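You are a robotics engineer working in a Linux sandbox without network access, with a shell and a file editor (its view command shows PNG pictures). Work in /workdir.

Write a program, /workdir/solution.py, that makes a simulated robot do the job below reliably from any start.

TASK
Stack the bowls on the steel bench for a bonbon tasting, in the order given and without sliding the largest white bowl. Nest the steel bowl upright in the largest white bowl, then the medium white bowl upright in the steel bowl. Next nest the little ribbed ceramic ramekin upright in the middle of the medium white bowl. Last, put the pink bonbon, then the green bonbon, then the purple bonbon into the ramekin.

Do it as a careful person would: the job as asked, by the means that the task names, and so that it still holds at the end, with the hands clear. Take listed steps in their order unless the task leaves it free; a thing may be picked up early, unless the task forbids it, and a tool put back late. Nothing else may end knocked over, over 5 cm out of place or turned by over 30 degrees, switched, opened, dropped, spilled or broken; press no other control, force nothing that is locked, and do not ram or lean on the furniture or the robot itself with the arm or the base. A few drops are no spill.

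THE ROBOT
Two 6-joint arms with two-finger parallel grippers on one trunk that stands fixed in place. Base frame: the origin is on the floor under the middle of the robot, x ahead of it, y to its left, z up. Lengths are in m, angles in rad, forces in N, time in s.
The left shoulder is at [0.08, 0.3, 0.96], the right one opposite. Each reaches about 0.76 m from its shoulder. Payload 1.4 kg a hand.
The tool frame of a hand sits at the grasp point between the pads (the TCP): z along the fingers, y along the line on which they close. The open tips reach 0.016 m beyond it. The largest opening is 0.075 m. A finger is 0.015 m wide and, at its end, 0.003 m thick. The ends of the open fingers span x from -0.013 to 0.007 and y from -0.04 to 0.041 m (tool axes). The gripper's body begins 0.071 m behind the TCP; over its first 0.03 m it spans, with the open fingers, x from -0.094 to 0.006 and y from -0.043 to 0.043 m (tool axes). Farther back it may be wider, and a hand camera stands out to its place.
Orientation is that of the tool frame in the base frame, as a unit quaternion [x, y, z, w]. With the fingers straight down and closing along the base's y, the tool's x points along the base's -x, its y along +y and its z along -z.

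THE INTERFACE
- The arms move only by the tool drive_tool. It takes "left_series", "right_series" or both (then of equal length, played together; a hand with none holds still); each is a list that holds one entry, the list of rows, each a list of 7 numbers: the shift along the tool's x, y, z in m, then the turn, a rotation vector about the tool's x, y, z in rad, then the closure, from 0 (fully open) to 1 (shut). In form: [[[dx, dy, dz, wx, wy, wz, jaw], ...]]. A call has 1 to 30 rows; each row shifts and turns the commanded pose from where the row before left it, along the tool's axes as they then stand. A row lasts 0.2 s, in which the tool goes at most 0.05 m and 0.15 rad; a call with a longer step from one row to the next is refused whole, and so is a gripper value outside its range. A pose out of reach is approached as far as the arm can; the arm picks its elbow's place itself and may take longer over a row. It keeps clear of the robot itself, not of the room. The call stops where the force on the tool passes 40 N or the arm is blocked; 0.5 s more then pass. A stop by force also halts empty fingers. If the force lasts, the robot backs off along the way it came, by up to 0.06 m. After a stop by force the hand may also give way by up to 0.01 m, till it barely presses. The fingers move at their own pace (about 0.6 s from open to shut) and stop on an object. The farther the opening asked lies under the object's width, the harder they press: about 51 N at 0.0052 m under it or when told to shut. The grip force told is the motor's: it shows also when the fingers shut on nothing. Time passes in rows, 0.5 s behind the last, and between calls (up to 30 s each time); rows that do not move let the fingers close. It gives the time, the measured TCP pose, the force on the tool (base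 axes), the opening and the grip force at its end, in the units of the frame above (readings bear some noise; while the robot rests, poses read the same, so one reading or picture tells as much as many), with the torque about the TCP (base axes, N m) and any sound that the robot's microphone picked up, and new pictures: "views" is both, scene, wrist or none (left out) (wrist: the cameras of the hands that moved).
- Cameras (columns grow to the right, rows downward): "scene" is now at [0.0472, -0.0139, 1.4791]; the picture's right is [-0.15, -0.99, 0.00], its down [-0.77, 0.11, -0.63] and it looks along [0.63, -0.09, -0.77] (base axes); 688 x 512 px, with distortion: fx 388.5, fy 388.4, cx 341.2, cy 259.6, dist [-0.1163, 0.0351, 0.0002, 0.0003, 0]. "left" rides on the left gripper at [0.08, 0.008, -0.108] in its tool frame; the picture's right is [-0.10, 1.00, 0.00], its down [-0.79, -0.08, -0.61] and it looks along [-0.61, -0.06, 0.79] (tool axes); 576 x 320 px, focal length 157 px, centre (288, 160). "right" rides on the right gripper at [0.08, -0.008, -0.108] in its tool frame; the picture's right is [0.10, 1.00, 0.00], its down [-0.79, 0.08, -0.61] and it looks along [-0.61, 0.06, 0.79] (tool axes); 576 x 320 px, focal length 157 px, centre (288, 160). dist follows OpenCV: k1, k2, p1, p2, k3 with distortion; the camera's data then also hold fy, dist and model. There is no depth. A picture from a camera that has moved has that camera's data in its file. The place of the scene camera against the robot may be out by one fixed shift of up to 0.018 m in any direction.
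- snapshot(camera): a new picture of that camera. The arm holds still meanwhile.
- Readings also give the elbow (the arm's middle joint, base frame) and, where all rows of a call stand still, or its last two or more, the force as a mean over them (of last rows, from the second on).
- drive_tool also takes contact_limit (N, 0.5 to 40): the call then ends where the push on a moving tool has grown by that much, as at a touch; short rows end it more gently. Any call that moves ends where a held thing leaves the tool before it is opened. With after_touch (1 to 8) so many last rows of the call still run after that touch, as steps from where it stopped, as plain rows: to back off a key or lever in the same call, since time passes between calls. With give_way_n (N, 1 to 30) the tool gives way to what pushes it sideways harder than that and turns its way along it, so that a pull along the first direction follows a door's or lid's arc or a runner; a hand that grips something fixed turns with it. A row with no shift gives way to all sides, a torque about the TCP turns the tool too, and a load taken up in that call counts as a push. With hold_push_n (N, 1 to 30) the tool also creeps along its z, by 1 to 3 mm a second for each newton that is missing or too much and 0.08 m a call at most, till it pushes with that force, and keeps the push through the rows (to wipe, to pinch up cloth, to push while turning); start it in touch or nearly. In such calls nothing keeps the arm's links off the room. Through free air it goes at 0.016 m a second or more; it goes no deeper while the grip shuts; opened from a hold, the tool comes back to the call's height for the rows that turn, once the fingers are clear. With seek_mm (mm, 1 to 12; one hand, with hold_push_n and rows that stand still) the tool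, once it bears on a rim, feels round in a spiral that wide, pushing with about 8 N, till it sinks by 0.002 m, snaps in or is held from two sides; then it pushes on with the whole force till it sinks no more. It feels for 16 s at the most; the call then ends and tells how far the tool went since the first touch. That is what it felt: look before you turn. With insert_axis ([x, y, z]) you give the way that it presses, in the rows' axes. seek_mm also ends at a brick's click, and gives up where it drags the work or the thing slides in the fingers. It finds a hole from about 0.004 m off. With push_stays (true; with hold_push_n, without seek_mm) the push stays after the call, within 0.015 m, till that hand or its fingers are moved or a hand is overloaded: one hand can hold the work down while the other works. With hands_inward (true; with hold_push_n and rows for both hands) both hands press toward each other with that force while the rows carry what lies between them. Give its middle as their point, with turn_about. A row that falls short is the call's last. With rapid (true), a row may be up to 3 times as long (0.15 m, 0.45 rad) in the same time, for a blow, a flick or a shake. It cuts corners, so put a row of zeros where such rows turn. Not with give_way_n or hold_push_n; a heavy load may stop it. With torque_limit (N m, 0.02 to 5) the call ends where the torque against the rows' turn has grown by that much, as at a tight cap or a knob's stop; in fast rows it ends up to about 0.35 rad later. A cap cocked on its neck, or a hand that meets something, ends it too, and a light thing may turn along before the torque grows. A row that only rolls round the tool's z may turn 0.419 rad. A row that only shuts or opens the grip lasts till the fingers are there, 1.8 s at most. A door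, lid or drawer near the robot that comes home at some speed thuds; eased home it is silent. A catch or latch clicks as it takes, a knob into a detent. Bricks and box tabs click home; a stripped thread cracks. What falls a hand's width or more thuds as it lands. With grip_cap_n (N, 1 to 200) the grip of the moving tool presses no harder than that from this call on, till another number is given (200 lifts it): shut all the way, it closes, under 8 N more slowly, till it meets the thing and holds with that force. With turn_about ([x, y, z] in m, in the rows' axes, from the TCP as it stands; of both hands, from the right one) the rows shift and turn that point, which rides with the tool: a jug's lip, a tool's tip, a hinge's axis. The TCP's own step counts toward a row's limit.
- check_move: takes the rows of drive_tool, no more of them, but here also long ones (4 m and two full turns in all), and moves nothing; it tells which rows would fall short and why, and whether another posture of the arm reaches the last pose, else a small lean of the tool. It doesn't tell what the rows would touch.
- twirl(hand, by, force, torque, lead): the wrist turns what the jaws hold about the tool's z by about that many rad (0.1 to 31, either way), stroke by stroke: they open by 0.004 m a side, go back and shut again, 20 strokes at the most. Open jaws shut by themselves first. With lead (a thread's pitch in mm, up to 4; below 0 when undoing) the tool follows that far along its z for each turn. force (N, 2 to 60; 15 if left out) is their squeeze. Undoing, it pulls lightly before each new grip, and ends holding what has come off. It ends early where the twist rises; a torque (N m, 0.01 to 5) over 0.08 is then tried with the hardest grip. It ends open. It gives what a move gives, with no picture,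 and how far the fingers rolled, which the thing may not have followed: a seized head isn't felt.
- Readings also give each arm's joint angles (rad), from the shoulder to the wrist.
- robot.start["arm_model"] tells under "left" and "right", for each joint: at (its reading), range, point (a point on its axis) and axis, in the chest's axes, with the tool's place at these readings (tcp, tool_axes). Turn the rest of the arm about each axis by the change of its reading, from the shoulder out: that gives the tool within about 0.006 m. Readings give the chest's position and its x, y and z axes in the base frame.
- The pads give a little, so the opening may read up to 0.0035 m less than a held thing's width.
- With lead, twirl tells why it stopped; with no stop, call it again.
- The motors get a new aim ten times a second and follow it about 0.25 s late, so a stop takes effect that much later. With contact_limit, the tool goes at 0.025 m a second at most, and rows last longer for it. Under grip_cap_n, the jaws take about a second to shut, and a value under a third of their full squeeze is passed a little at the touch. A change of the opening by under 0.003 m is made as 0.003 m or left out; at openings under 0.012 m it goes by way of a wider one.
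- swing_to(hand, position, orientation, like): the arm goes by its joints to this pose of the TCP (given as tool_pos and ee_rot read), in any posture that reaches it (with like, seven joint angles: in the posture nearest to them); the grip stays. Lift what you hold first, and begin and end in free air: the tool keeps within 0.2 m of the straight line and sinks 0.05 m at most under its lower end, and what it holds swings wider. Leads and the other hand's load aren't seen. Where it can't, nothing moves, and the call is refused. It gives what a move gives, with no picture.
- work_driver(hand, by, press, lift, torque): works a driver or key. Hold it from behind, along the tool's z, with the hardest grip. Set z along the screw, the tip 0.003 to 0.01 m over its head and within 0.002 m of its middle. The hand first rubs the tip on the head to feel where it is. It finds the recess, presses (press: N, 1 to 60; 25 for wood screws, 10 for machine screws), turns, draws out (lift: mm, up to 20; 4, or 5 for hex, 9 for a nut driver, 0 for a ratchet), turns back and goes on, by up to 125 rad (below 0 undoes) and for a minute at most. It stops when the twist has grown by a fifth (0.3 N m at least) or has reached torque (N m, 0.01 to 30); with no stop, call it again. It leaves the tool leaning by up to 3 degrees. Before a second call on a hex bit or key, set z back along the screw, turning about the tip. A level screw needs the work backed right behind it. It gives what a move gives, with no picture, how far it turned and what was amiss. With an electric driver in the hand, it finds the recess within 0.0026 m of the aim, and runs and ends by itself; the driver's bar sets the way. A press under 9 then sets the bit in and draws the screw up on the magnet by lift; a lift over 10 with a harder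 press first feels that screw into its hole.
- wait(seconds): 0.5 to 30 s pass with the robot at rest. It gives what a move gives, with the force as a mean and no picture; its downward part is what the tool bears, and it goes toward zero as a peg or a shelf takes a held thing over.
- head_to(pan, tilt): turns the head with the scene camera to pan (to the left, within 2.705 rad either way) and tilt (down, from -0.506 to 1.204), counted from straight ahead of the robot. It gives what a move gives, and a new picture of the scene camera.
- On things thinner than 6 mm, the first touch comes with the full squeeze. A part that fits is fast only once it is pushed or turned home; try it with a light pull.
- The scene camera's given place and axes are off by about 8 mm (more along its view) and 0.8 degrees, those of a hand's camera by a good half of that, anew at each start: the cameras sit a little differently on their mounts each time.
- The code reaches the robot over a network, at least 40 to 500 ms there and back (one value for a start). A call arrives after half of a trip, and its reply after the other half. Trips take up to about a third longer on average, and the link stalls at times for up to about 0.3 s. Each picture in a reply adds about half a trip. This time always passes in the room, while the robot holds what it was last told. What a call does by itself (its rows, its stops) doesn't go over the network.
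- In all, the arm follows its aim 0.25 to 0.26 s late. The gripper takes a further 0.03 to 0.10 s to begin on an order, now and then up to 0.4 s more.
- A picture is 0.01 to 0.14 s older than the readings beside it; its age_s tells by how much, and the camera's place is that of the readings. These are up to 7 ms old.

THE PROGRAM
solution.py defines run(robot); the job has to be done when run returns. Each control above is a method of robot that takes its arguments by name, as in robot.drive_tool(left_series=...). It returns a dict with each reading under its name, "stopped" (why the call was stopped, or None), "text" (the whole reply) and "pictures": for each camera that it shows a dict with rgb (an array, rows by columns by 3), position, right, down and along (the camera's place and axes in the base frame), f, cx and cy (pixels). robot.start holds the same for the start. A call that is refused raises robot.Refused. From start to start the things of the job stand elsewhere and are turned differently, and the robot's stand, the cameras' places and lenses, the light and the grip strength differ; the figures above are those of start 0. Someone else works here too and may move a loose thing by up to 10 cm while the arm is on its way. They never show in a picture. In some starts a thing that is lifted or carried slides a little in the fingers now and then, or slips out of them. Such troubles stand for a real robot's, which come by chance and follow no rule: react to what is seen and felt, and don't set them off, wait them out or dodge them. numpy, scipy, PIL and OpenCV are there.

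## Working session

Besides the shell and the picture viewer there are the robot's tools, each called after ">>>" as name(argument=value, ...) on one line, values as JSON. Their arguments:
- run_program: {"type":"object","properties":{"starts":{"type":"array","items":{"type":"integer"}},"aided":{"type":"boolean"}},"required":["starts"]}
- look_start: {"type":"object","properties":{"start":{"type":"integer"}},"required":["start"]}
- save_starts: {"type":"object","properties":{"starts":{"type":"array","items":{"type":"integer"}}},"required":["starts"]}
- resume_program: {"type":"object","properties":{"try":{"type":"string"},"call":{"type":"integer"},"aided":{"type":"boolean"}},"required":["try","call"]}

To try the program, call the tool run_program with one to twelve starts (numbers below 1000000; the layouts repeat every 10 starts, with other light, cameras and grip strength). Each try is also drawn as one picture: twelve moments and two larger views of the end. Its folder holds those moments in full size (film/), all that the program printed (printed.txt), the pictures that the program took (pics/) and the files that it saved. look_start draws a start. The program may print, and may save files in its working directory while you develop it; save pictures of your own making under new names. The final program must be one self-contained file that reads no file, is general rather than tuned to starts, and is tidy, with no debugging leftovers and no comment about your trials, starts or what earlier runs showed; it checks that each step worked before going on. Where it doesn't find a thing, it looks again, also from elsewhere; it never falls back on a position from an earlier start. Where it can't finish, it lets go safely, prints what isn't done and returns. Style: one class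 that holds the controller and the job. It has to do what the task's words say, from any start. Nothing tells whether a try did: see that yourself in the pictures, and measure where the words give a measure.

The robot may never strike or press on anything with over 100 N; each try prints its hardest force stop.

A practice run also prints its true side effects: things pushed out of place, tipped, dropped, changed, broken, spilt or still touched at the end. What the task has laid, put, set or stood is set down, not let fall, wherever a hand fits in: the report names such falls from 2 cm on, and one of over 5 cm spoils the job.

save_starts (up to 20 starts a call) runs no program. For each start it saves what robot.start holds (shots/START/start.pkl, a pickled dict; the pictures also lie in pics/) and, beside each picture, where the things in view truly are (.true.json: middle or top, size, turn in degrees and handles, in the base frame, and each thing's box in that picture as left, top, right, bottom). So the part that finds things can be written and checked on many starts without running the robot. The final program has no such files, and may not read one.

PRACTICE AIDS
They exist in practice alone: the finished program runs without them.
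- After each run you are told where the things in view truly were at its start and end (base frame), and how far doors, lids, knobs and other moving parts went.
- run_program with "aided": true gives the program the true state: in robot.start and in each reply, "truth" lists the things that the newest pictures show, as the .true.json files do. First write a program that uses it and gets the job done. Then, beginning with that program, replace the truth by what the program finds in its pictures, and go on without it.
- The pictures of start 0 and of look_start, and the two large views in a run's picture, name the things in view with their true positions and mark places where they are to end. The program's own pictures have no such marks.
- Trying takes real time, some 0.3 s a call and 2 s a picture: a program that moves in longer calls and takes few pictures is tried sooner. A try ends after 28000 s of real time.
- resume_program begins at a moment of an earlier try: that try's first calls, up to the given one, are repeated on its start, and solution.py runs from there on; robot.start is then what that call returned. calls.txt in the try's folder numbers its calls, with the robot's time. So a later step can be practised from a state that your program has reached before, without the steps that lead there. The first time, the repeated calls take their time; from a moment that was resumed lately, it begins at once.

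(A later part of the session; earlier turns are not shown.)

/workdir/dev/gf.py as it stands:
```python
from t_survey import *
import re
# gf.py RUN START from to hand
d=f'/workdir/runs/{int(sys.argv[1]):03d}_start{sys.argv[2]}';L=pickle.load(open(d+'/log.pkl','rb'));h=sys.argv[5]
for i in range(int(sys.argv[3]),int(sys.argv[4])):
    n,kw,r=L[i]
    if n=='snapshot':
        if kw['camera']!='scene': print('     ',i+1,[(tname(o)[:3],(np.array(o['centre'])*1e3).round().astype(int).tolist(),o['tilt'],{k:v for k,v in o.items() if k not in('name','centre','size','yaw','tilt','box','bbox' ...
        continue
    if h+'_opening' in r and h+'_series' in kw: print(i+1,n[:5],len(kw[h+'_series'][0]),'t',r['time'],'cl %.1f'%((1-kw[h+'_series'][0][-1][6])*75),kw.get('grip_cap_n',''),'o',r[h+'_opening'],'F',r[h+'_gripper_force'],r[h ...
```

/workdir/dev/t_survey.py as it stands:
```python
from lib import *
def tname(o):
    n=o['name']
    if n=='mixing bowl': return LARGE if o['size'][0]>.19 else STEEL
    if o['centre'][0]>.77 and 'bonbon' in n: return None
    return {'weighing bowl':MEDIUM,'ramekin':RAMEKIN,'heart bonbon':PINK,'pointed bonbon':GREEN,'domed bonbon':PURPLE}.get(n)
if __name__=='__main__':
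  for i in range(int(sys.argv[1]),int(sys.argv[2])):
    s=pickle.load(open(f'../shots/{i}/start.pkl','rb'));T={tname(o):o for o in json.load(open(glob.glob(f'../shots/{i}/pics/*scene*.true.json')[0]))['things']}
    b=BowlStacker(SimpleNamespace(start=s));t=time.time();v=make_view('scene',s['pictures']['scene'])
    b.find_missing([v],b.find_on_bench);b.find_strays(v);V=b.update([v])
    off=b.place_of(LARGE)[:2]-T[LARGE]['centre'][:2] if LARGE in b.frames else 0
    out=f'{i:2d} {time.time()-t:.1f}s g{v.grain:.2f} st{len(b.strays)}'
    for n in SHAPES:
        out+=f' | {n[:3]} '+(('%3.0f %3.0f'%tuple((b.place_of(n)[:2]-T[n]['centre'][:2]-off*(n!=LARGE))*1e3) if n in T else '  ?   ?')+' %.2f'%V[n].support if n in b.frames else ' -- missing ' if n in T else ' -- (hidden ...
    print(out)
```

```bash
cd /workdir/dev; ls; wc -l src/*; python3 gf.py 29 11 150 175 right; python3 gf.py 29 18 205 225 left
```

```text
an1.py
an2.py
bl.py
build.sh
capscan.py
carry.py
chk.py
cl.py
col.py
crop.py
crop2.py
crop3.py
crop4.py
decoy.py
e1.py
e11.py
e12.py
e13.py
e14.py
e15.py
ed.py
fing.py
fric.py
ga.py
gf.py
gf2.py
grips.py
held.py
hf.py
inhand.py
k.py
kin.py
lib.py
look.py
ov.py
prof.py
prof2.py
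prof3.py
prof4.py
res4.pkl
rim.py
rp.py
rp1.py
show.py
slog.py
src
src_v1
src_v2
src_v3
src_v4
study.py
summ.py
t_plan.py
t_survey.py
vis.py
   434 src/a_head.py
   418 src/b_see.py
   530 src/c_act.py
    87 src/d_dev.py
    69 src/x_exp.py
    47 src/x_exp2.py
    62 src/x_exp3.py
    53 src/x_exp4.py
    57 src/x_exp5.py
    59 src/x_exp6.py
  1816 total
      152 [('pin', [590, -182, 907], 0, {'foot_top_z': [0.9, 0.915]}), ('gre', [566, 141, 912], 0, {'foot_top_z': [0.9, 0.924]}), ('pur', [627, 132, 909], 0, {'foot_top_z': [0.9, 0.919]})]
153 drive 5 t 197.5 cl 46.0  o 0.046 F 0.1 [0.5844, -0.1866, 0.9118] [1.2, -1.6, 1.1] 
154 drive 2 t 198.5 cl 46.0  o 0.046 F 0.1 [0.5857, -0.1867, 0.9075] [1.8, -0.4, 2.5] 
155 drive 2 t 199.4 cl 46.0  o 0.046 F 0.0 [0.5857, -0.1869, 0.9074] [-4.2, 0.1, -1.1] 
      157 [('pin', [590, -182, 907], 0, {'foot_top_z': [0.9, 0.915]}), ('gre', [566, 141, 912], 0, {'foot_top_z': [0.9, 0.924]}), ('pur', [627, 132, 909], 0, {'foot_top_z': [0.9, 0.919]})]
158 drive 1 t 201.3 cl 31.0 2 o 0.031 F 0.1 [0.5853, -0.1873, 0.9076] [-1.6, 0.2, 0.1] 
159 drive 1 t 202.3 cl 35.6  o 0.0359 F 0.2 [0.5847, -0.1868, 0.9075] [-1.3, -0.7, 1.0] 
160 drive 1 t 203.3 cl 29.6 2 o 0.0299 F 0.1 [0.5849, -0.1871, 0.9075] [-1.1, 0.8, 1.4] 
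161 drive 1 t 204.2 cl 34.5  o 0.0348 F 0.0 [0.5839, -0.1862, 0.9079] [-1.1, 1.0, 0.9] 
162 drive 1 t 205.0 cl 28.5 2 o 0.0288 F 0.0 [0.5838, -0.186, 0.908] [1.6, 0.2, 0.2] 
163 drive 1 t 205.8 cl 33.4  o 0.0337 F 0.0 [0.5836, -0.1861, 0.9079] [-1.2, -0.5, 2.0] 
164 drive 1 t 207.1 cl 27.4 2 o 0.0274 F 0.1 [0.584, -0.1874, 0.9083] [-0.1, 0.8, 1.0] stopped in row 1 (right hand): the held thing left the tool; the commanded pose is now the measured one
165 drive 1 t 207.8 cl 32.0  o 0.0323 F 0.0 [0.5837, -0.1864, 0.9081] [-3.2, -0.2, -1.2] 
166 drive 1 t 208.8 cl 26.0 2 o 0.0253 F 0.1 [0.5842, -0.1874, 0.9082] [-0.7, 0.6, 0.5] 
167 drive 1 t 209.8 cl 29.9  o 0.0304 F 0.1 [0.5842, -0.1872, 0.9082] [-0.7, -0.3, -0.1] 
168 drive 1 t 210.7 cl 23.9 2 o 0.0233 F 0.2 [0.5841, -0.187, 0.9082] [-0.6, 0.0, 0.9] 
169 drive 1 t 211.5 cl 28.0  o 0.0283 F 0.0 [0.5841, -0.1869, 0.9082] [0.3, -0.3, 0.2] 
170 drive 1 t 212.5 cl 22.0 2 o 0.0226 F 1.5 [0.5839, -0.1867, 0.9081] [-4.3, 0.4, 0.5] 
171 drive 1 t 213.4 cl 27.6  o 0.0276 F 0.0 [0.584, -0.1871, 0.9082] [0.2, 0.4, 0.1] 
172 drive 1 t 214.6 cl 21.6 2 o 0.0216 F 6.2 [0.5839, -0.1869, 0.9082] [0.7, 1.0, 0.3] stopped in row 1 (right hand): the held thing left the tool; the commanded pose is now the measured one
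173 drive 3 t 215.8 cl 21.6  o 0.0216 F 5.9 [0.584, -0.1863, 0.9261] [-2.1, -0.5, -2.5] 
      175 [('pin', [590, -181, 925], 0, {'foot_top_z': [0.918, 0.933]}), ('gre', [566, 141, 912], 0, {'foot_top_z': [0.9, 0.924]}), ('pur', [627, 132, 909], 0, {'foot_top_z': [0.9, 0.919]})]
      207 [('pin', [670, -90, 936], 0, {'foot_top_z': [0.929, 0.944]}), ('gre', [568, 348, 912], 0, {'foot_top_z': [0.9, 0.924]}), ('pur', [598, 166, 909], 0, {'foot_top_z': [0.9, 0.919]})]
208 drive 2 t 308.6 cl 46.0  o 0.0456 F 0.1 [0.5629, 0.3544, 0.9316] [4.3, 1.1, -0.2] 
209 drive 2 t 309.8 cl 46.0  o 0.0456 F 0.0 [0.5614, 0.3531, 0.9292] [6.2, 1.5, 1.1] 
210 drive 3 t 311.1 cl 46.0  o 0.0453 F 0.1 [0.5623, 0.3541, 0.921] [-4.5, -1.6, 2.6] 
211 drive 2 t 312.2 cl 46.0  o 0.0453 F 0.0 [0.5623, 0.3539, 0.9213] [0.6, -0.2, 2.0] 
      213 [('pin', [670, -90, 936], 0, {'foot_top_z': [0.929, 0.944]}), ('gre', [568, 348, 912], 0, {'foot_top_z': [0.9, 0.924]}), ('pur', [598, 166, 909], 0, {'foot_top_z': [0.9, 0.919]})]
214 drive 1 t 315.1 cl 31.0 2 o 0.0306 F 0.0 [0.5623, 0.3547, 0.9214] [3.3, 0.8, 3.5] 
215 drive 1 t 316.3 cl 35.2  o 0.0354 F 0.1 [0.5611, 0.3537, 0.9212] [1.0, 1.0, 3.1] 
216 drive 1 t 317.2 cl 29.2 2 o 0.0294 F 0.1 [0.5615, 0.3537, 0.9212] [1.9, 1.1, 3.2] 
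217 drive 1 t 318.3 cl 34.0  o 0.0345 F 0.0 [0.5614, 0.3537, 0.9212] [1.7, 0.6, 1.3] 
218 drive 1 t 320.3 cl 28.0 2 o 0.0282 F 0.1 [0.5626, 0.3524, 0.922] [0.3, -0.2, -0.2] stopped in row 1 (left hand): the held thing left the tool; the commanded pose is now the measured one
219 drive 1 t 321.3 cl 32.8  o 0.0333 F 0.0 [0.5626, 0.3524, 0.9218] [0.5, -0.3, 0.3] 
220 drive 1 t 322.4 cl 26.8 2 o 0.0264 F 0.0 [0.5626, 0.3526, 0.9218] [0.5, 0.1, 0.0] 
221 drive 1 t 323.6 cl 31.0  o 0.0312 F 0.0 [0.5626, 0.3526, 0.9218] [0.9, -0.1, 0.0] 
222 drive 2 t 324.8 cl 31.0  o 0.0312 F 0.1 [0.5626, 0.3521, 0.9218] [3.2, 1.6, 2.1] 
223 drive 1 t 325.9 cl 46.0  o 0.0462 F 0.1 [0.5595, 0.3486, 0.9221] [-0.5, 0.7, 1.5] 
224 drive 2 t 327.1 cl 46.0  o 0.0462 F 0.0 [0.5593, 0.3482, 0.9225] [0.9, 0.5, -0.5] 
225 drive 1 t 328.2 cl 51.2  o 0.0513 F 0.0 [0.5586, 0.3477, 0.9222] [-0.4, -0.6, -0.2] 
```

```bash
cd /workdir/dev; cat src/a_head.py
```

```text
"""Nests a steel bowl, a white bowl and a ramekin in a large bowl, then lays three bonbons in the ramekin.

One Kalman filter holds the places of the things together with the errors of the arms and cameras; each look fits the
things' outlines to the pictures. Grips are planned on a height map of the bench, and the soft joints are servoed to
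their aims with their friction and load allowed for.
"""
from collections import Counter
from functools import partial
from types import SimpleNamespace

import cv2
import numpy as np
from scipy.ndimage import maximum_filter, maximum_filter1d
from scipy.spatial.transform import Rotation

X, Y, Z = np.eye(3)
ZERO = np.zeros(3)
MM = 0.001
BENCH = 0.9
MAP_SIZE = np.array([1200, 2200])
SIDE = {'left': 1, 'right': -1}
OTHER = {'left': 'right', 'right': 'left'}
TRIES = 12
AIMS = 0, 0.002, -0.002, 0, 0.0035, -0.0035  # how far the aim at a bonbon is moved ahead after each miss
CLIMB = 1.5  # how steeply a load rises ahead of what is in its way
DETOUR = 4  # the cost of passing a thing on to the other hand
MARGINS = 0.003, 0.007  # the least and the wished gap between the hand and the things
BOWL_REACH, BONBON_REACH = 0.77, 0.72  # how far from an arm's base these things can stand and still be taken

# The arm: link lengths, the TCP in the last joint's axes, and for each joint the range used, its dead band and how far
# it gives per N m. Near full stretch, STRETCH is a change of the joints that hardly moves the hand.
UPPER_ARM, FOREARM, WRIST, ELBOW_OFFSET = 0.264, 0.2523, 0.074, 0.24
TCP = np.array([0.044, 0, 0.1663])
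LIMITS = np.array([[-2.4, 2.4], [-1.45, 1.98], [0.61, 2.95], [-1.46, 1.46], [0.12, 3.02], [-1.98, 1.98]])
DEAD_BAND = np.array([3, 12, 5, 4, 3.5, 2]) * 0.001
SOFTNESS = np.array([0.0125, 0.0125, 0.0125, 0.067, 0.067, 0.067])
STRETCH = np.array([0, 1, -2, 1, 0, 0])
MOST_BIAS = 0.06

# The hand, in tool axes: the lowest corner of a slanted finger and the edges that the hand's camera sees of one finger.
WIDEST, RELEASE = 0.075, 0.005
PAD_STIFFNESS = 3500
CORNER = np.array([0.005, 0, 0.0135])
FINGER_EDGES = (
    np.array([(6, 1.4, 10.3), (6.3, 6.1, -15.2), (5.8, 15.5, -36.1), (6.6, 21.2, -52.2)]) * MM,
    np.array([(-10.6, 0, 12.3), (-27.8, 0, -12.3), (-46.7, 0, -41.5)]) * MM,
)


def shape(profile, wall=0, floor=0, pinch=29, bite=0, play=0, hue=None, narrowest=0, aim=0, lean=90):
    """A round thing, given in mm and degrees: its outer (radius, height) from the top down and the width at which the
    fingers take it. Of a bowl also its wall and floor, how deep it is taken and how far off the middle it may be
    nested. Of a bonbon its range of hues, the narrowest good grip, how far before its middle the fingers come down,
    and the lean beyond which they meet too little of its low flanks."""
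    profile = np.array(profile) * MM
    gapes, weight = ((0.046, 0.037), 0.1) if hue else ((0.032, 0.018), 2.0)
    return SimpleNamespace(profile=profile, radius=profile[:, 0].max(), height=profile[0, 1], foot=profile[-1, 0],
                           wall=wall * MM, floor=floor * MM, pinch=pinch * MM, bite=bite * MM, play=play * MM, hue=hue,
                           narrowest=narrowest * MM, aim=aim * MM, lean=np.radians(lean), gapes=gapes, weight=weight)


LARGE, STEEL, MEDIUM, RAMEKIN = BOWLS = 'large white bowl', 'steel bowl', 'medium white bowl', 'ramekin'
PINK, GREEN, PURPLE = BONBONS = 'pink bonbon', 'green bonbon', 'purple bonbon'
SHAPES = {
    LARGE: shape([(99.6, 86), (95.3, 64.5), (89.5, 43), (84.6, 30.1), (73.5, 17.2), (60.7, 6.9), (52, 0)],
                 wall=3, floor=7),
    STEEL: shape([(85, 75), (80.4, 57), (75.8, 38), (71.6, 26.6), (62.2, 15.2), (46.2, 6.1), (42, 0)],
                 wall=2, floor=6.5, pinch=4.5, bite=14, play=4.5),
    MEDIUM: shape([(74.8, 71.5), (71.9, 53.2), (67.5, 35.5), (63.6, 24.8), (54.6, 14.2), (40, 5.7), (37, 0)],
                  wall=3, floor=7.5, pinch=5, bite=13, play=3.5),
    RAMEKIN: shape([(45, 46), (44, 20), (43, 0)], wall=4, floor=8, pinch=8, bite=13, play=2.5),
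    PINK: shape([(14, 15), (14.5, 14), (14.5, 0)], hue=(327, 371), narrowest=21.5, aim=1),
    GREEN: shape([(0.5, 24), (15.2, 6), (15.2, 0)], hue=(68, 132), narrowest=25.5, aim=4.5, lean=44),
    PURPLE: shape([(0.1, 19), (4.7, 18), (8.4, 15.6), (12.4, 10), (14.1, 5), (14.6, 0)],
                  hue=(260, 314), narrowest=25.5, aim=3, lean=30),
}
STRAY_HUE = 24, 56
STEPS = {STEEL: LARGE, MEDIUM: STEEL, RAMEKIN: MEDIUM, PINK: RAMEKIN, GREEN: RAMEKIN, PURPLE: RAMEKIN}


# Geometry. Poses are 4 x 4 matrices; these functions also take stacks of them.

def unit(v):
    return v / np.maximum(np.linalg.norm(v, axis=-1, keepdims=True), 1e-12)


def rigid(turn=ZERO, shift=ZERO):
    """The pose with this rotation vector and this origin."""
    turn, shift = np.broadcast_arrays(np.asarray(turn, float), np.asarray(shift, float))
    pose = np.zeros(turn.shape[:-1] + (4, 4))
    pose[..., :3, :3] = Rotation.from_rotvec(turn.reshape(-1, 3).copy()).as_matrix().reshape(turn.shape + (3,))
    pose[..., :3, 3] = shift
    pose[..., 3, 3] = 1
    return pose


def along(axis, amount):
    return np.multiply.outer(amount, axis)


def from_axes(x, y, z, origin):
    pose = np.eye(4)
    pose[:3] = np.array([x, y, z, origin], float).T
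    pose[:3, :3] = Rotation.from_matrix(pose[:3, :3]).as_matrix()
    return pose


def inverse(pose):
    result = np.swapaxes(pose, -1, -2).copy()
    result[..., :3, 3] = -(result[..., :3, :3] @ pose[..., :3, 3:])[..., 0]
    result[..., 3, :3] = 0
    return result


def apply(pose, points):
    return points @ np.swapaxes(pose[..., :3, :3], -1, -2) + pose[..., None, :3, 3]


def turned(pose, turn, pivot):
    """The pose after a turn about a point, both in base axes."""
    return rigid(turn, pivot) @ rigid(shift=-pivot) @ pose


def raised(pose, height):
    return rigid(shift=along(Z, height)) @ pose


def backed_off(pose, distance):
    """A hand's pose after drawing up and back within the plane between its fingers."""
    return pose @ rigid(shift=distance * unit(unit(pose[2, :3] * [1, 0, 1]) - 0.4 * Z))


def difference(a, b):
    """The turn and the shift that lead from pose a to pose b, in a's axes."""
    step = inverse(a) @ b
    return Rotation.from_matrix(step[:3, :3]).as_rotvec(), step[:3, 3]


def between(a, b, step=0.025):
    """Poses along the straight way from a to b, without a."""
    turn, shift = difference(a, b)
    count = int(max(np.linalg.norm(shift) / step, np.linalg.norm(turn) / 0.14)) + 1
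    part = np.arange(1, count + 1) / count
    return a @ rigid(along(turn, part), along(shift, part))


def ring(radius, height, angles):
    radius, height, angles = np.broadcast_arrays(radius, height, angles)
    return np.stack([radius * np.cos(angles), radius * np.sin(angles), height], -1)


def circle(count):
    return np.arange(count) * 2 * np.pi / count


def derivative(function, point):
    """A function's value and its slope along each of the point's entries."""
    values = function(point + np.vstack([np.zeros(len(point)), 1e-5 * np.eye(len(point))]))
    return values[0], np.moveaxis(values[1:] - values[0], 0, -1) / 1e-5


def cell(points):
    """The row and the column of the height map over these points."""
    index = np.clip(np.rint(points[..., :2] / MM).astype(int) + [0, MAP_SIZE[1] // 2], 0, MAP_SIZE - 1)
    return index[..., 0], index[..., 1]


def clearing_rise(poses, points, relief):
    """How far each pose has to be raised for these points to clear the height map."""
    parts = (apply(part, points) for part in np.array_split(poses, len(poses) // 1000 + 1))
    return np.concatenate([(relief[cell(part)] - part[..., 2]).max(-1) for part in parts])


# The arm and the hand.

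def arm_base(hand):
    return np.array([0.06, 0.3 * SIDE[hand], 0.96])


def span(hand, points):
    return np.linalg.norm(points[..., :2] - arm_base(hand)[:2], axis=-1)


def within_reach(points, reach):
    return (np.minimum(span('left', points), span('right', points)) < reach) & (points[..., 0] > 0.4)


def outward(hand, point):
    """The level direction from an arm's base to a point."""
    return unit((point - arm_base(hand)) * [1, 1, 0])


def heading(hand, point):
    return np.arctan2(*outward(hand, point)[1::-1])


def arm_frames(hand, q):
    """The frames of shoulder, elbow, wrist, last joint and TCP at these joint angles."""
    side = SIDE[hand]
    yaw, lift, bend, pitch, swivel, roll = np.moveaxis(q, -1, 0)
    shoulder = rigid(along(Z, -side * yaw), arm_base(hand)) @ rigid(along(Y, lift), 0.02 * X)
    elbow = shoulder @ rigid(along(Y, bend - ELBOW_OFFSET), UPPER_ARM * Z)
    wrist = elbow @ rigid(along(Y, pitch + ELBOW_OFFSET), FOREARM * Z)
    last = wrist @ rigid(along(X, side * (np.pi / 2 - swivel)), WRIST * Z) @ rigid(along(Z, -side * roll))
    return shoulder, elbow, wrist, last, last @ rigid(shift=TCP)


def arm_joints(hand, pose):
    """The joint angles for a TCP pose; out of reach, the elbow's angle comes out below its range."""
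    side, axes = SIDE[hand], pose[..., :3, :3]
    last = pose[..., :3, 3] - axes @ TCP - arm_base(hand)
    yaw = np.arctan2(last[..., 1], last[..., 0])
    cos, sin = np.cos(yaw)[..., None], np.sin(yaw)[..., None]
    ahead = cos * axes[..., 0, :] + sin * axes[..., 1, :]
    across = cos * axes[..., 1, :] - sin * axes[..., 0, :]
    lean = (np.arctan2(ahead[..., 2], axes[..., 2, 2]) + 1) % (2 * np.pi) - 1
    out = np.hypot(last[..., 0], last[..., 1]) - WRIST * np.sin(lean) - 0.02
    up = last[..., 2] - WRIST * np.cos(lean)
    stretch = (out ** 2 + up ** 2 - UPPER_ARM ** 2 - FOREARM ** 2) / (2 * UPPER_ARM * FOREARM)
    bend = np.where(stretch > 1, 1 - stretch, np.arccos(np.clip(stretch, -1, 1)))
    lift = np.arctan2(out, up) - np.arctan2(FOREARM * np.sin(bend), UPPER_ARM + FOREARM * np.cos(bend))
    swivel = np.pi / 2 + side * np.arcsin(np.clip(across[..., 2], -1, 1))
    roll = -side * np.arctan2(across[..., 0], across[..., 1])
    return np.stack([-side * yaw, lift, bend + ELBOW_OFFSET, lean - lift - bend - ELBOW_OFFSET, swivel, roll], -1)


def pointing(position, yaw, pitch):
    """A TCP pose whose fingers lean out from straight down by pitch, toward this yaw, and close level."""
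    return rigid(yaw * Z, position) @ rigid((np.pi - pitch) * Y)


def parking_pose(hand):
    return pointing([0.25, 0.55 * SIDE[hand], 1.1], SIDE[hand] * np.pi / 4, np.pi / 6)


def finger_points(opening):
    """Points on the faces of both fingers, closest together near the tips."""
    z = np.array([16, 12, 8, 4, 0, -4, -8, -12, -16, -21, -26, -31, -36, -42, -48, -55, -62, -71]) * MM
    thickness = np.interp(-z, np.array([-16, 15, 36, 52]) * MM, np.array([2.5, 6, 15.5, 21]) * MM)
    under = np.minimum(0.007, CORNER.sum() - z)
    upper = -np.interp(-z, np.array([-16, 10, 22, 34, 42, 50]) * MM, np.array([8, 27, 42, 60, 75, 94]) * MM)
    faces = (0, 0), (0, 0.5), (0, 1), (0.2, 1), (0.45, 1), (0.7, 1), (1, 1), (1, 0), (0.5, 0)
    one = np.vstack([np.c_[under + a * (upper - under), opening / 2 + b * thickness, z] for a, b in faces])
    return np.vstack([one, one * [1, -1, 1]])


def camera_stalk(hand):
    """Points along the stalk of a hand's camera; the last is the middle of the camera's body."""
    return np.linspace([-0.015, 0, -0.125], [0.087, 0.009 * SIDE[hand], -0.117], 11)


def hand_points(hand, opening):
    """Points on the fingers, around the underside of the gripper's body and around its camera."""
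    body = [(x, y, z) for x in (0.01, -0.04) for y in np.linspace(-0.05, 0.05, 7) for z in (-0.07, -0.087, -0.104)]
    stalk = camera_stalk(hand)[:, None] + ring(0.01, [0.008, -0.008] * 2, circle(4))
    ball = np.vstack([ring(np.cos(a), np.sin(a), circle(8)) for a in np.linspace(-1.2, 1.2, 5)])
    return np.vstack([finger_points(opening), body, camera_stalk(hand)[-1] + 0.023 * ball, stalk.reshape(-1, 3)])


# The things.

def skin(thing):
    """Points on a thing's outside."""
    radii, heights = thing.profile[::-1].T
    return np.vstack([ring(np.interp(height, heights, radii), height, circle(16 if thing.hue else 36))
                      for height in np.linspace(0, thing.height, 7)])


def grips_on(thing):
    """The hand's poses, in the thing's axes, for taking a bowl by the side of its rim or a bonbon by its flanks, and
    their costs."""
    if thing.hue:
        down, corner, senses = -Z, 0.003 * Z - thing.aim * Y, (1,)
    else:
        (radius, height), (lower_radius, lower_height) = thing.profile[:2]
        down, senses = unit(np.array([lower_radius - radius, 0, lower_height - height])), (1, -1)
        corner = np.array([radius - thing.wall / 2, 0, height]) + thing.bite * down
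    poses, costs = [], []
    for pitch in np.radians(np.arange(24 if thing.hue else 28, 65, 4)):
        cos, sin = np.cos(pitch), np.sin(pitch)
        overhang = thing.bite * sin / cos - min(thing.bite * cos / sin, 0.015 * cos)
        for sense in senses:
            x, z = sin * down - cos * sense * Y, cos * down + sin * sense * Y
            poses.append(from_axes(x, np.cross(z, x), z, corner + 0.4 * overhang * sense * Y) @ rigid(shift=-CORNER))
            costs.append((max(pitch - thing.lean, 0) / 0.09) ** 2)
    return np.array(poses), np.array(costs)


def outline(thing, eye, step):
    """Points and tangents of a thing's silhouette and a bowl's rim as seen from the eye, all in the thing's axes."""
    profile, facing = thing.profile, np.arctan2(eye[1], eye[0])
    slope = np.diff(profile[:, 0]) / np.diff(profile[:, 1])
    grazing = np.arccos(np.clip((profile[:-1, 0] + slope * (eye[2] - profile[:-1, 1])) / np.hypot(*eye[:2]), -1, 1))
    curves = []
    if thing.wall:
        from_above = eye[2] > thing.height + 0.004
        angles = np.linspace(-1, 1, 61) * (np.pi if from_above else grazing[0])
        inner_edge = np.clip(2 * np.cos(angles) + 0.5, 0, 1) * from_above
        curves.append(ring(thing.radius - thing.wall * inner_edge, thing.height, facing + angles))
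    corners = np.array([(angle, *profile[i + end]) for i, angle in enumerate(grazing) for end in (0, 1)])
    grazed = np.flatnonzero(np.sin(corners[:, 0]) > 1e-6)
    if len(grazed):
        corners = corners[max(grazed[0] - 1, 0):grazed[-1] + 2]
        place = np.linspace(0, len(corners) - 1, 8 * len(corners))
        angle, radius, height = (np.interp(place, np.arange(len(corners)), column) for column in corners.T)
        curves += [ring(radius, height, facing + sense * angle) for sense in (1, -1)]
    points, tangents = sample(curves, step)
    clear_of_shadow = points[:, 2] > 0.11 * thing.height
    return points[clear_of_shadow], tangents[clear_of_shadow]


def sample(curves, step):
    """Evenly spaced points on some polylines, and the tangents there."""
    points, tangents = [np.zeros((0, 3))], [np.zeros((0, 3))]
    for curve in curves:
        length = np.r_[0, np.cumsum(np.linalg.norm(np.diff(curve, axis=0), axis=1))]
        place = np.arange(step / 2, length[-1], step)
        behind, here, ahead = (np.stack([np.interp(place + shift, length, column) for column in curve.T], -1)
                               for shift in (-MM, 0, MM))
        points.append(here)
        tangents.append(unit(ahead - behind))
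    return np.vstack(points), np.vstack(tangents)


def behind_wall(thing, points, eye):
    """Which points a bowl hides from the eye, all in the bowl's axes."""
    sight = unit(eye - points)
    nearest = -((points - Z * thing.height / 2) * sight).sum(1)
    reach = np.maximum(nearest[:, None] + np.linspace(-1.15, 1.15, 40) * thing.radius, 0)
    ray = points[:, None] + np.minimum(reach, np.linalg.norm(eye - points, axis=1)[:, None])[..., None] * sight[:, None]
    wall = np.interp(ray[..., 2], thing.profile[::-1, 1], thing.profile[::-1, 0], left=0)
    inside = np.hypot(ray[..., 0], ray[..., 1]) < wall
    below_rim = ray[:, 1:, 2] + ray[:, :-1, 2] < 2 * thing.height + 0.002
    return ((inside[:, 1:] != inside[:, :-1]) & below_rim).any(1)


def top_heights(thing, margin):
    """The height of a thing's upper surface at each mm from its axis, widened by the margin."""
    radius, (outer, height) = np.arange(0, thing.radius + margin + 2 * MM, MM), thing.profile.T
    if thing.hue:
        top = np.interp(radius, outer[:-1], height[:-1])
    else:
        top = np.maximum(np.interp(radius, outer[::-1] - thing.wall, height[::-1]), thing.floor)
    top[radius > thing.radius] = -1
    return maximum_filter1d(top, 2 * round(margin / MM) + 1)


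# The pictures.

def make_view(camera, picture):
    """A picture with its lens, its gradients, its hues and the distance to the nearest edge of each direction."""
    rgb = picture['rgb'].astype(np.float32)
    soft = cv2.GaussianBlur(16 * np.sqrt(rgb + 8), (0, 0), 0.8)
    dx, dy = cv2.Sobel(soft, -1, 1, 0) / 8, cv2.Sobel(soft, -1, 0, 1) / 8
    xx, yy, xy = (dx * dx).mean(-1), (dy * dy).mean(-1), (dx * dy).mean(-1)
    strength, normal = np.sqrt(xx + yy), np.arctan2(2 * xy, xx - yy) / 2
    grain = max(np.percentile(strength, 30), 0.25)
    edges = cv2.Canny(*((40 * strength * part(normal)).astype(np.int16) for part in (np.cos, np.sin)),
                      80 * grain, 160 * grain, L2gradient=True) > 0
    distance = [cv2.distanceTransform((~edges | (np.abs(np.sin(normal - angle)) > 0.34)).astype(np.uint8),
                                      cv2.DIST_L2, 3) for angle in circle(12) / 2]
    grey = rgb.mean(-1)
    light = (grey >= np.percentile(grey, 50)) & (rgb.max(-1) < 250)
    white = np.median(rgb[light] / grey[light][:, None], axis=0) if light.any() else np.ones(3, np.float32)
    hsv = cv2.cvtColor(cv2.GaussianBlur(rgb, (0, 0), 0.7) / white / 255, cv2.COLOR_RGB2HSV)
    patches = {name: blobs(hsv, *SHAPES[name].hue) for name in BONBONS}
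    patches[PINK] = [blob for blob in patches[PINK] if blob.saturation < 0.5]
    return SimpleNamespace(
        camera=camera, size=np.array(rgb.shape[1::-1]), dx=dx, dy=dy, grain=grain, distance=np.array(distance),
        hsv=hsv, blobs=patches,
        focal=np.array([picture['f'], picture.get('fy', picture['f'])]),
        centre=np.array([picture['cx'], picture['cy']]), dist=np.array(picture.get('dist', np.zeros(5)), float))


def camera_pose(picture):
    return from_axes(picture['right'], picture['down'], picture['along'], picture['position'])


def to_pixels(view, points):
    flat = points[..., :2] / np.maximum(points[..., 2:], MM)
    square = np.minimum(flat[..., :1] ** 2 + flat[..., 1:] ** 2, 3)
    return flat * (1 + view.dist[0] * square + view.dist[1] * square ** 2) * view.focal + view.centre


def to_ray(view, pixel):
    flat = cv2.undistortPoints(((pixel - view.centre) / view.focal).reshape(1, 1, 2), np.eye(3), view.dist)
    return np.r_[flat.ravel(), 1]


def edge_distance(view, pixels, normals):
    """How far each pixel lies from an edge with about this normal."""
    direction = np.rint(np.arctan2(normals[..., 1], normals[..., 0]) * 12 / np.pi).astype(int) % 12
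    index = np.clip(np.rint(pixels).astype(int), 0, view.size - 1)
    return view.distance[direction, index[..., 1], index[..., 0]]


def nearest_edges(view, pixels, normals, reach):
    """For each pixel the offset along its normal to the best edge within reach, and that edge's clarity (0 to 1)."""
    offsets = np.arange(-reach, reach + 0.1, 0.5)
    line = (pixels[:, None] + offsets[:, None] * normals[:, None]).astype(np.float32)
    dx, dy = (cv2.remap(image, line[..., 0], line[..., 1], cv2.INTER_CUBIC) for image in (view.dx, view.dy))
    nx, ny = normals.T[:, :, None, None]
    across, lengthwise = (np.sqrt((part ** 2).mean(-1)) for part in (dx * nx + dy * ny, dx * ny - dy * nx))
    before, here, after = across[:, :-2], across[:, 1:-1], across[:, 2:]
    clarity = np.maximum(across - 1.5 * lengthwise - view.grain, 0)[:, 1:-1] * (here >= np.maximum(before, after))
    best = np.arange(len(pixels)), np.argmax(np.sqrt(clarity) * np.exp(-(offsets[1:-1] / reach) ** 2 * 2), axis=1)
    fine = 0.25 * (before - after)[best] / np.minimum((before + after - 2 * here)[best], -1e-6)
    return offsets[1:-1][best[1]] + np.clip(fine, -0.5, 0.5), clarity[best] / (clarity[best] + 3 * view.grain)


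def patch(pixels):
    """The middle and the area of the hull of some pixels."""
    moments = cv2.moments(cv2.convexHull(pixels.astype(np.float32)))
    if moments['m00'] < 1:
        return pixels.mean(0), 1.0
    return np.array([moments['m10'], moments['m01']]) / moments['m00'], moments['m00']


def blobs(hsv, low, high):
    """The patches with hues in this range, less their pale reflections, each with its middle, area and saturation."""
    hues, saturation, value = np.moveaxis(hsv, -1, 0)
    mask = ((hues - low) % 360 < high - low) & (saturation > 0.19) & (saturation * value > 0.018)
    mask = cv2.morphologyEx(mask.astype(np.uint8), cv2.MORPH_OPEN, np.ones((3, 3), np.uint8))
    count, labels, boxes, _ = cv2.connectedComponentsWithStats(mask)
    found = []
    for label in range(1, count):
        left, top, width, height, size = boxes[label]
        if size >= 12:
            box = np.s_[top:top + height, left:left + width]
            own = labels[box] == label
            typical = np.median(saturation[box][own])
            middle, area = patch(np.argwhere(own & (saturation[box] > 0.78 * typical))[:, ::-1] + [left, top])
            found.append(SimpleNamespace(middle=middle, area=area + 2 * area ** 0.5, saturation=typical))
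    return found
```

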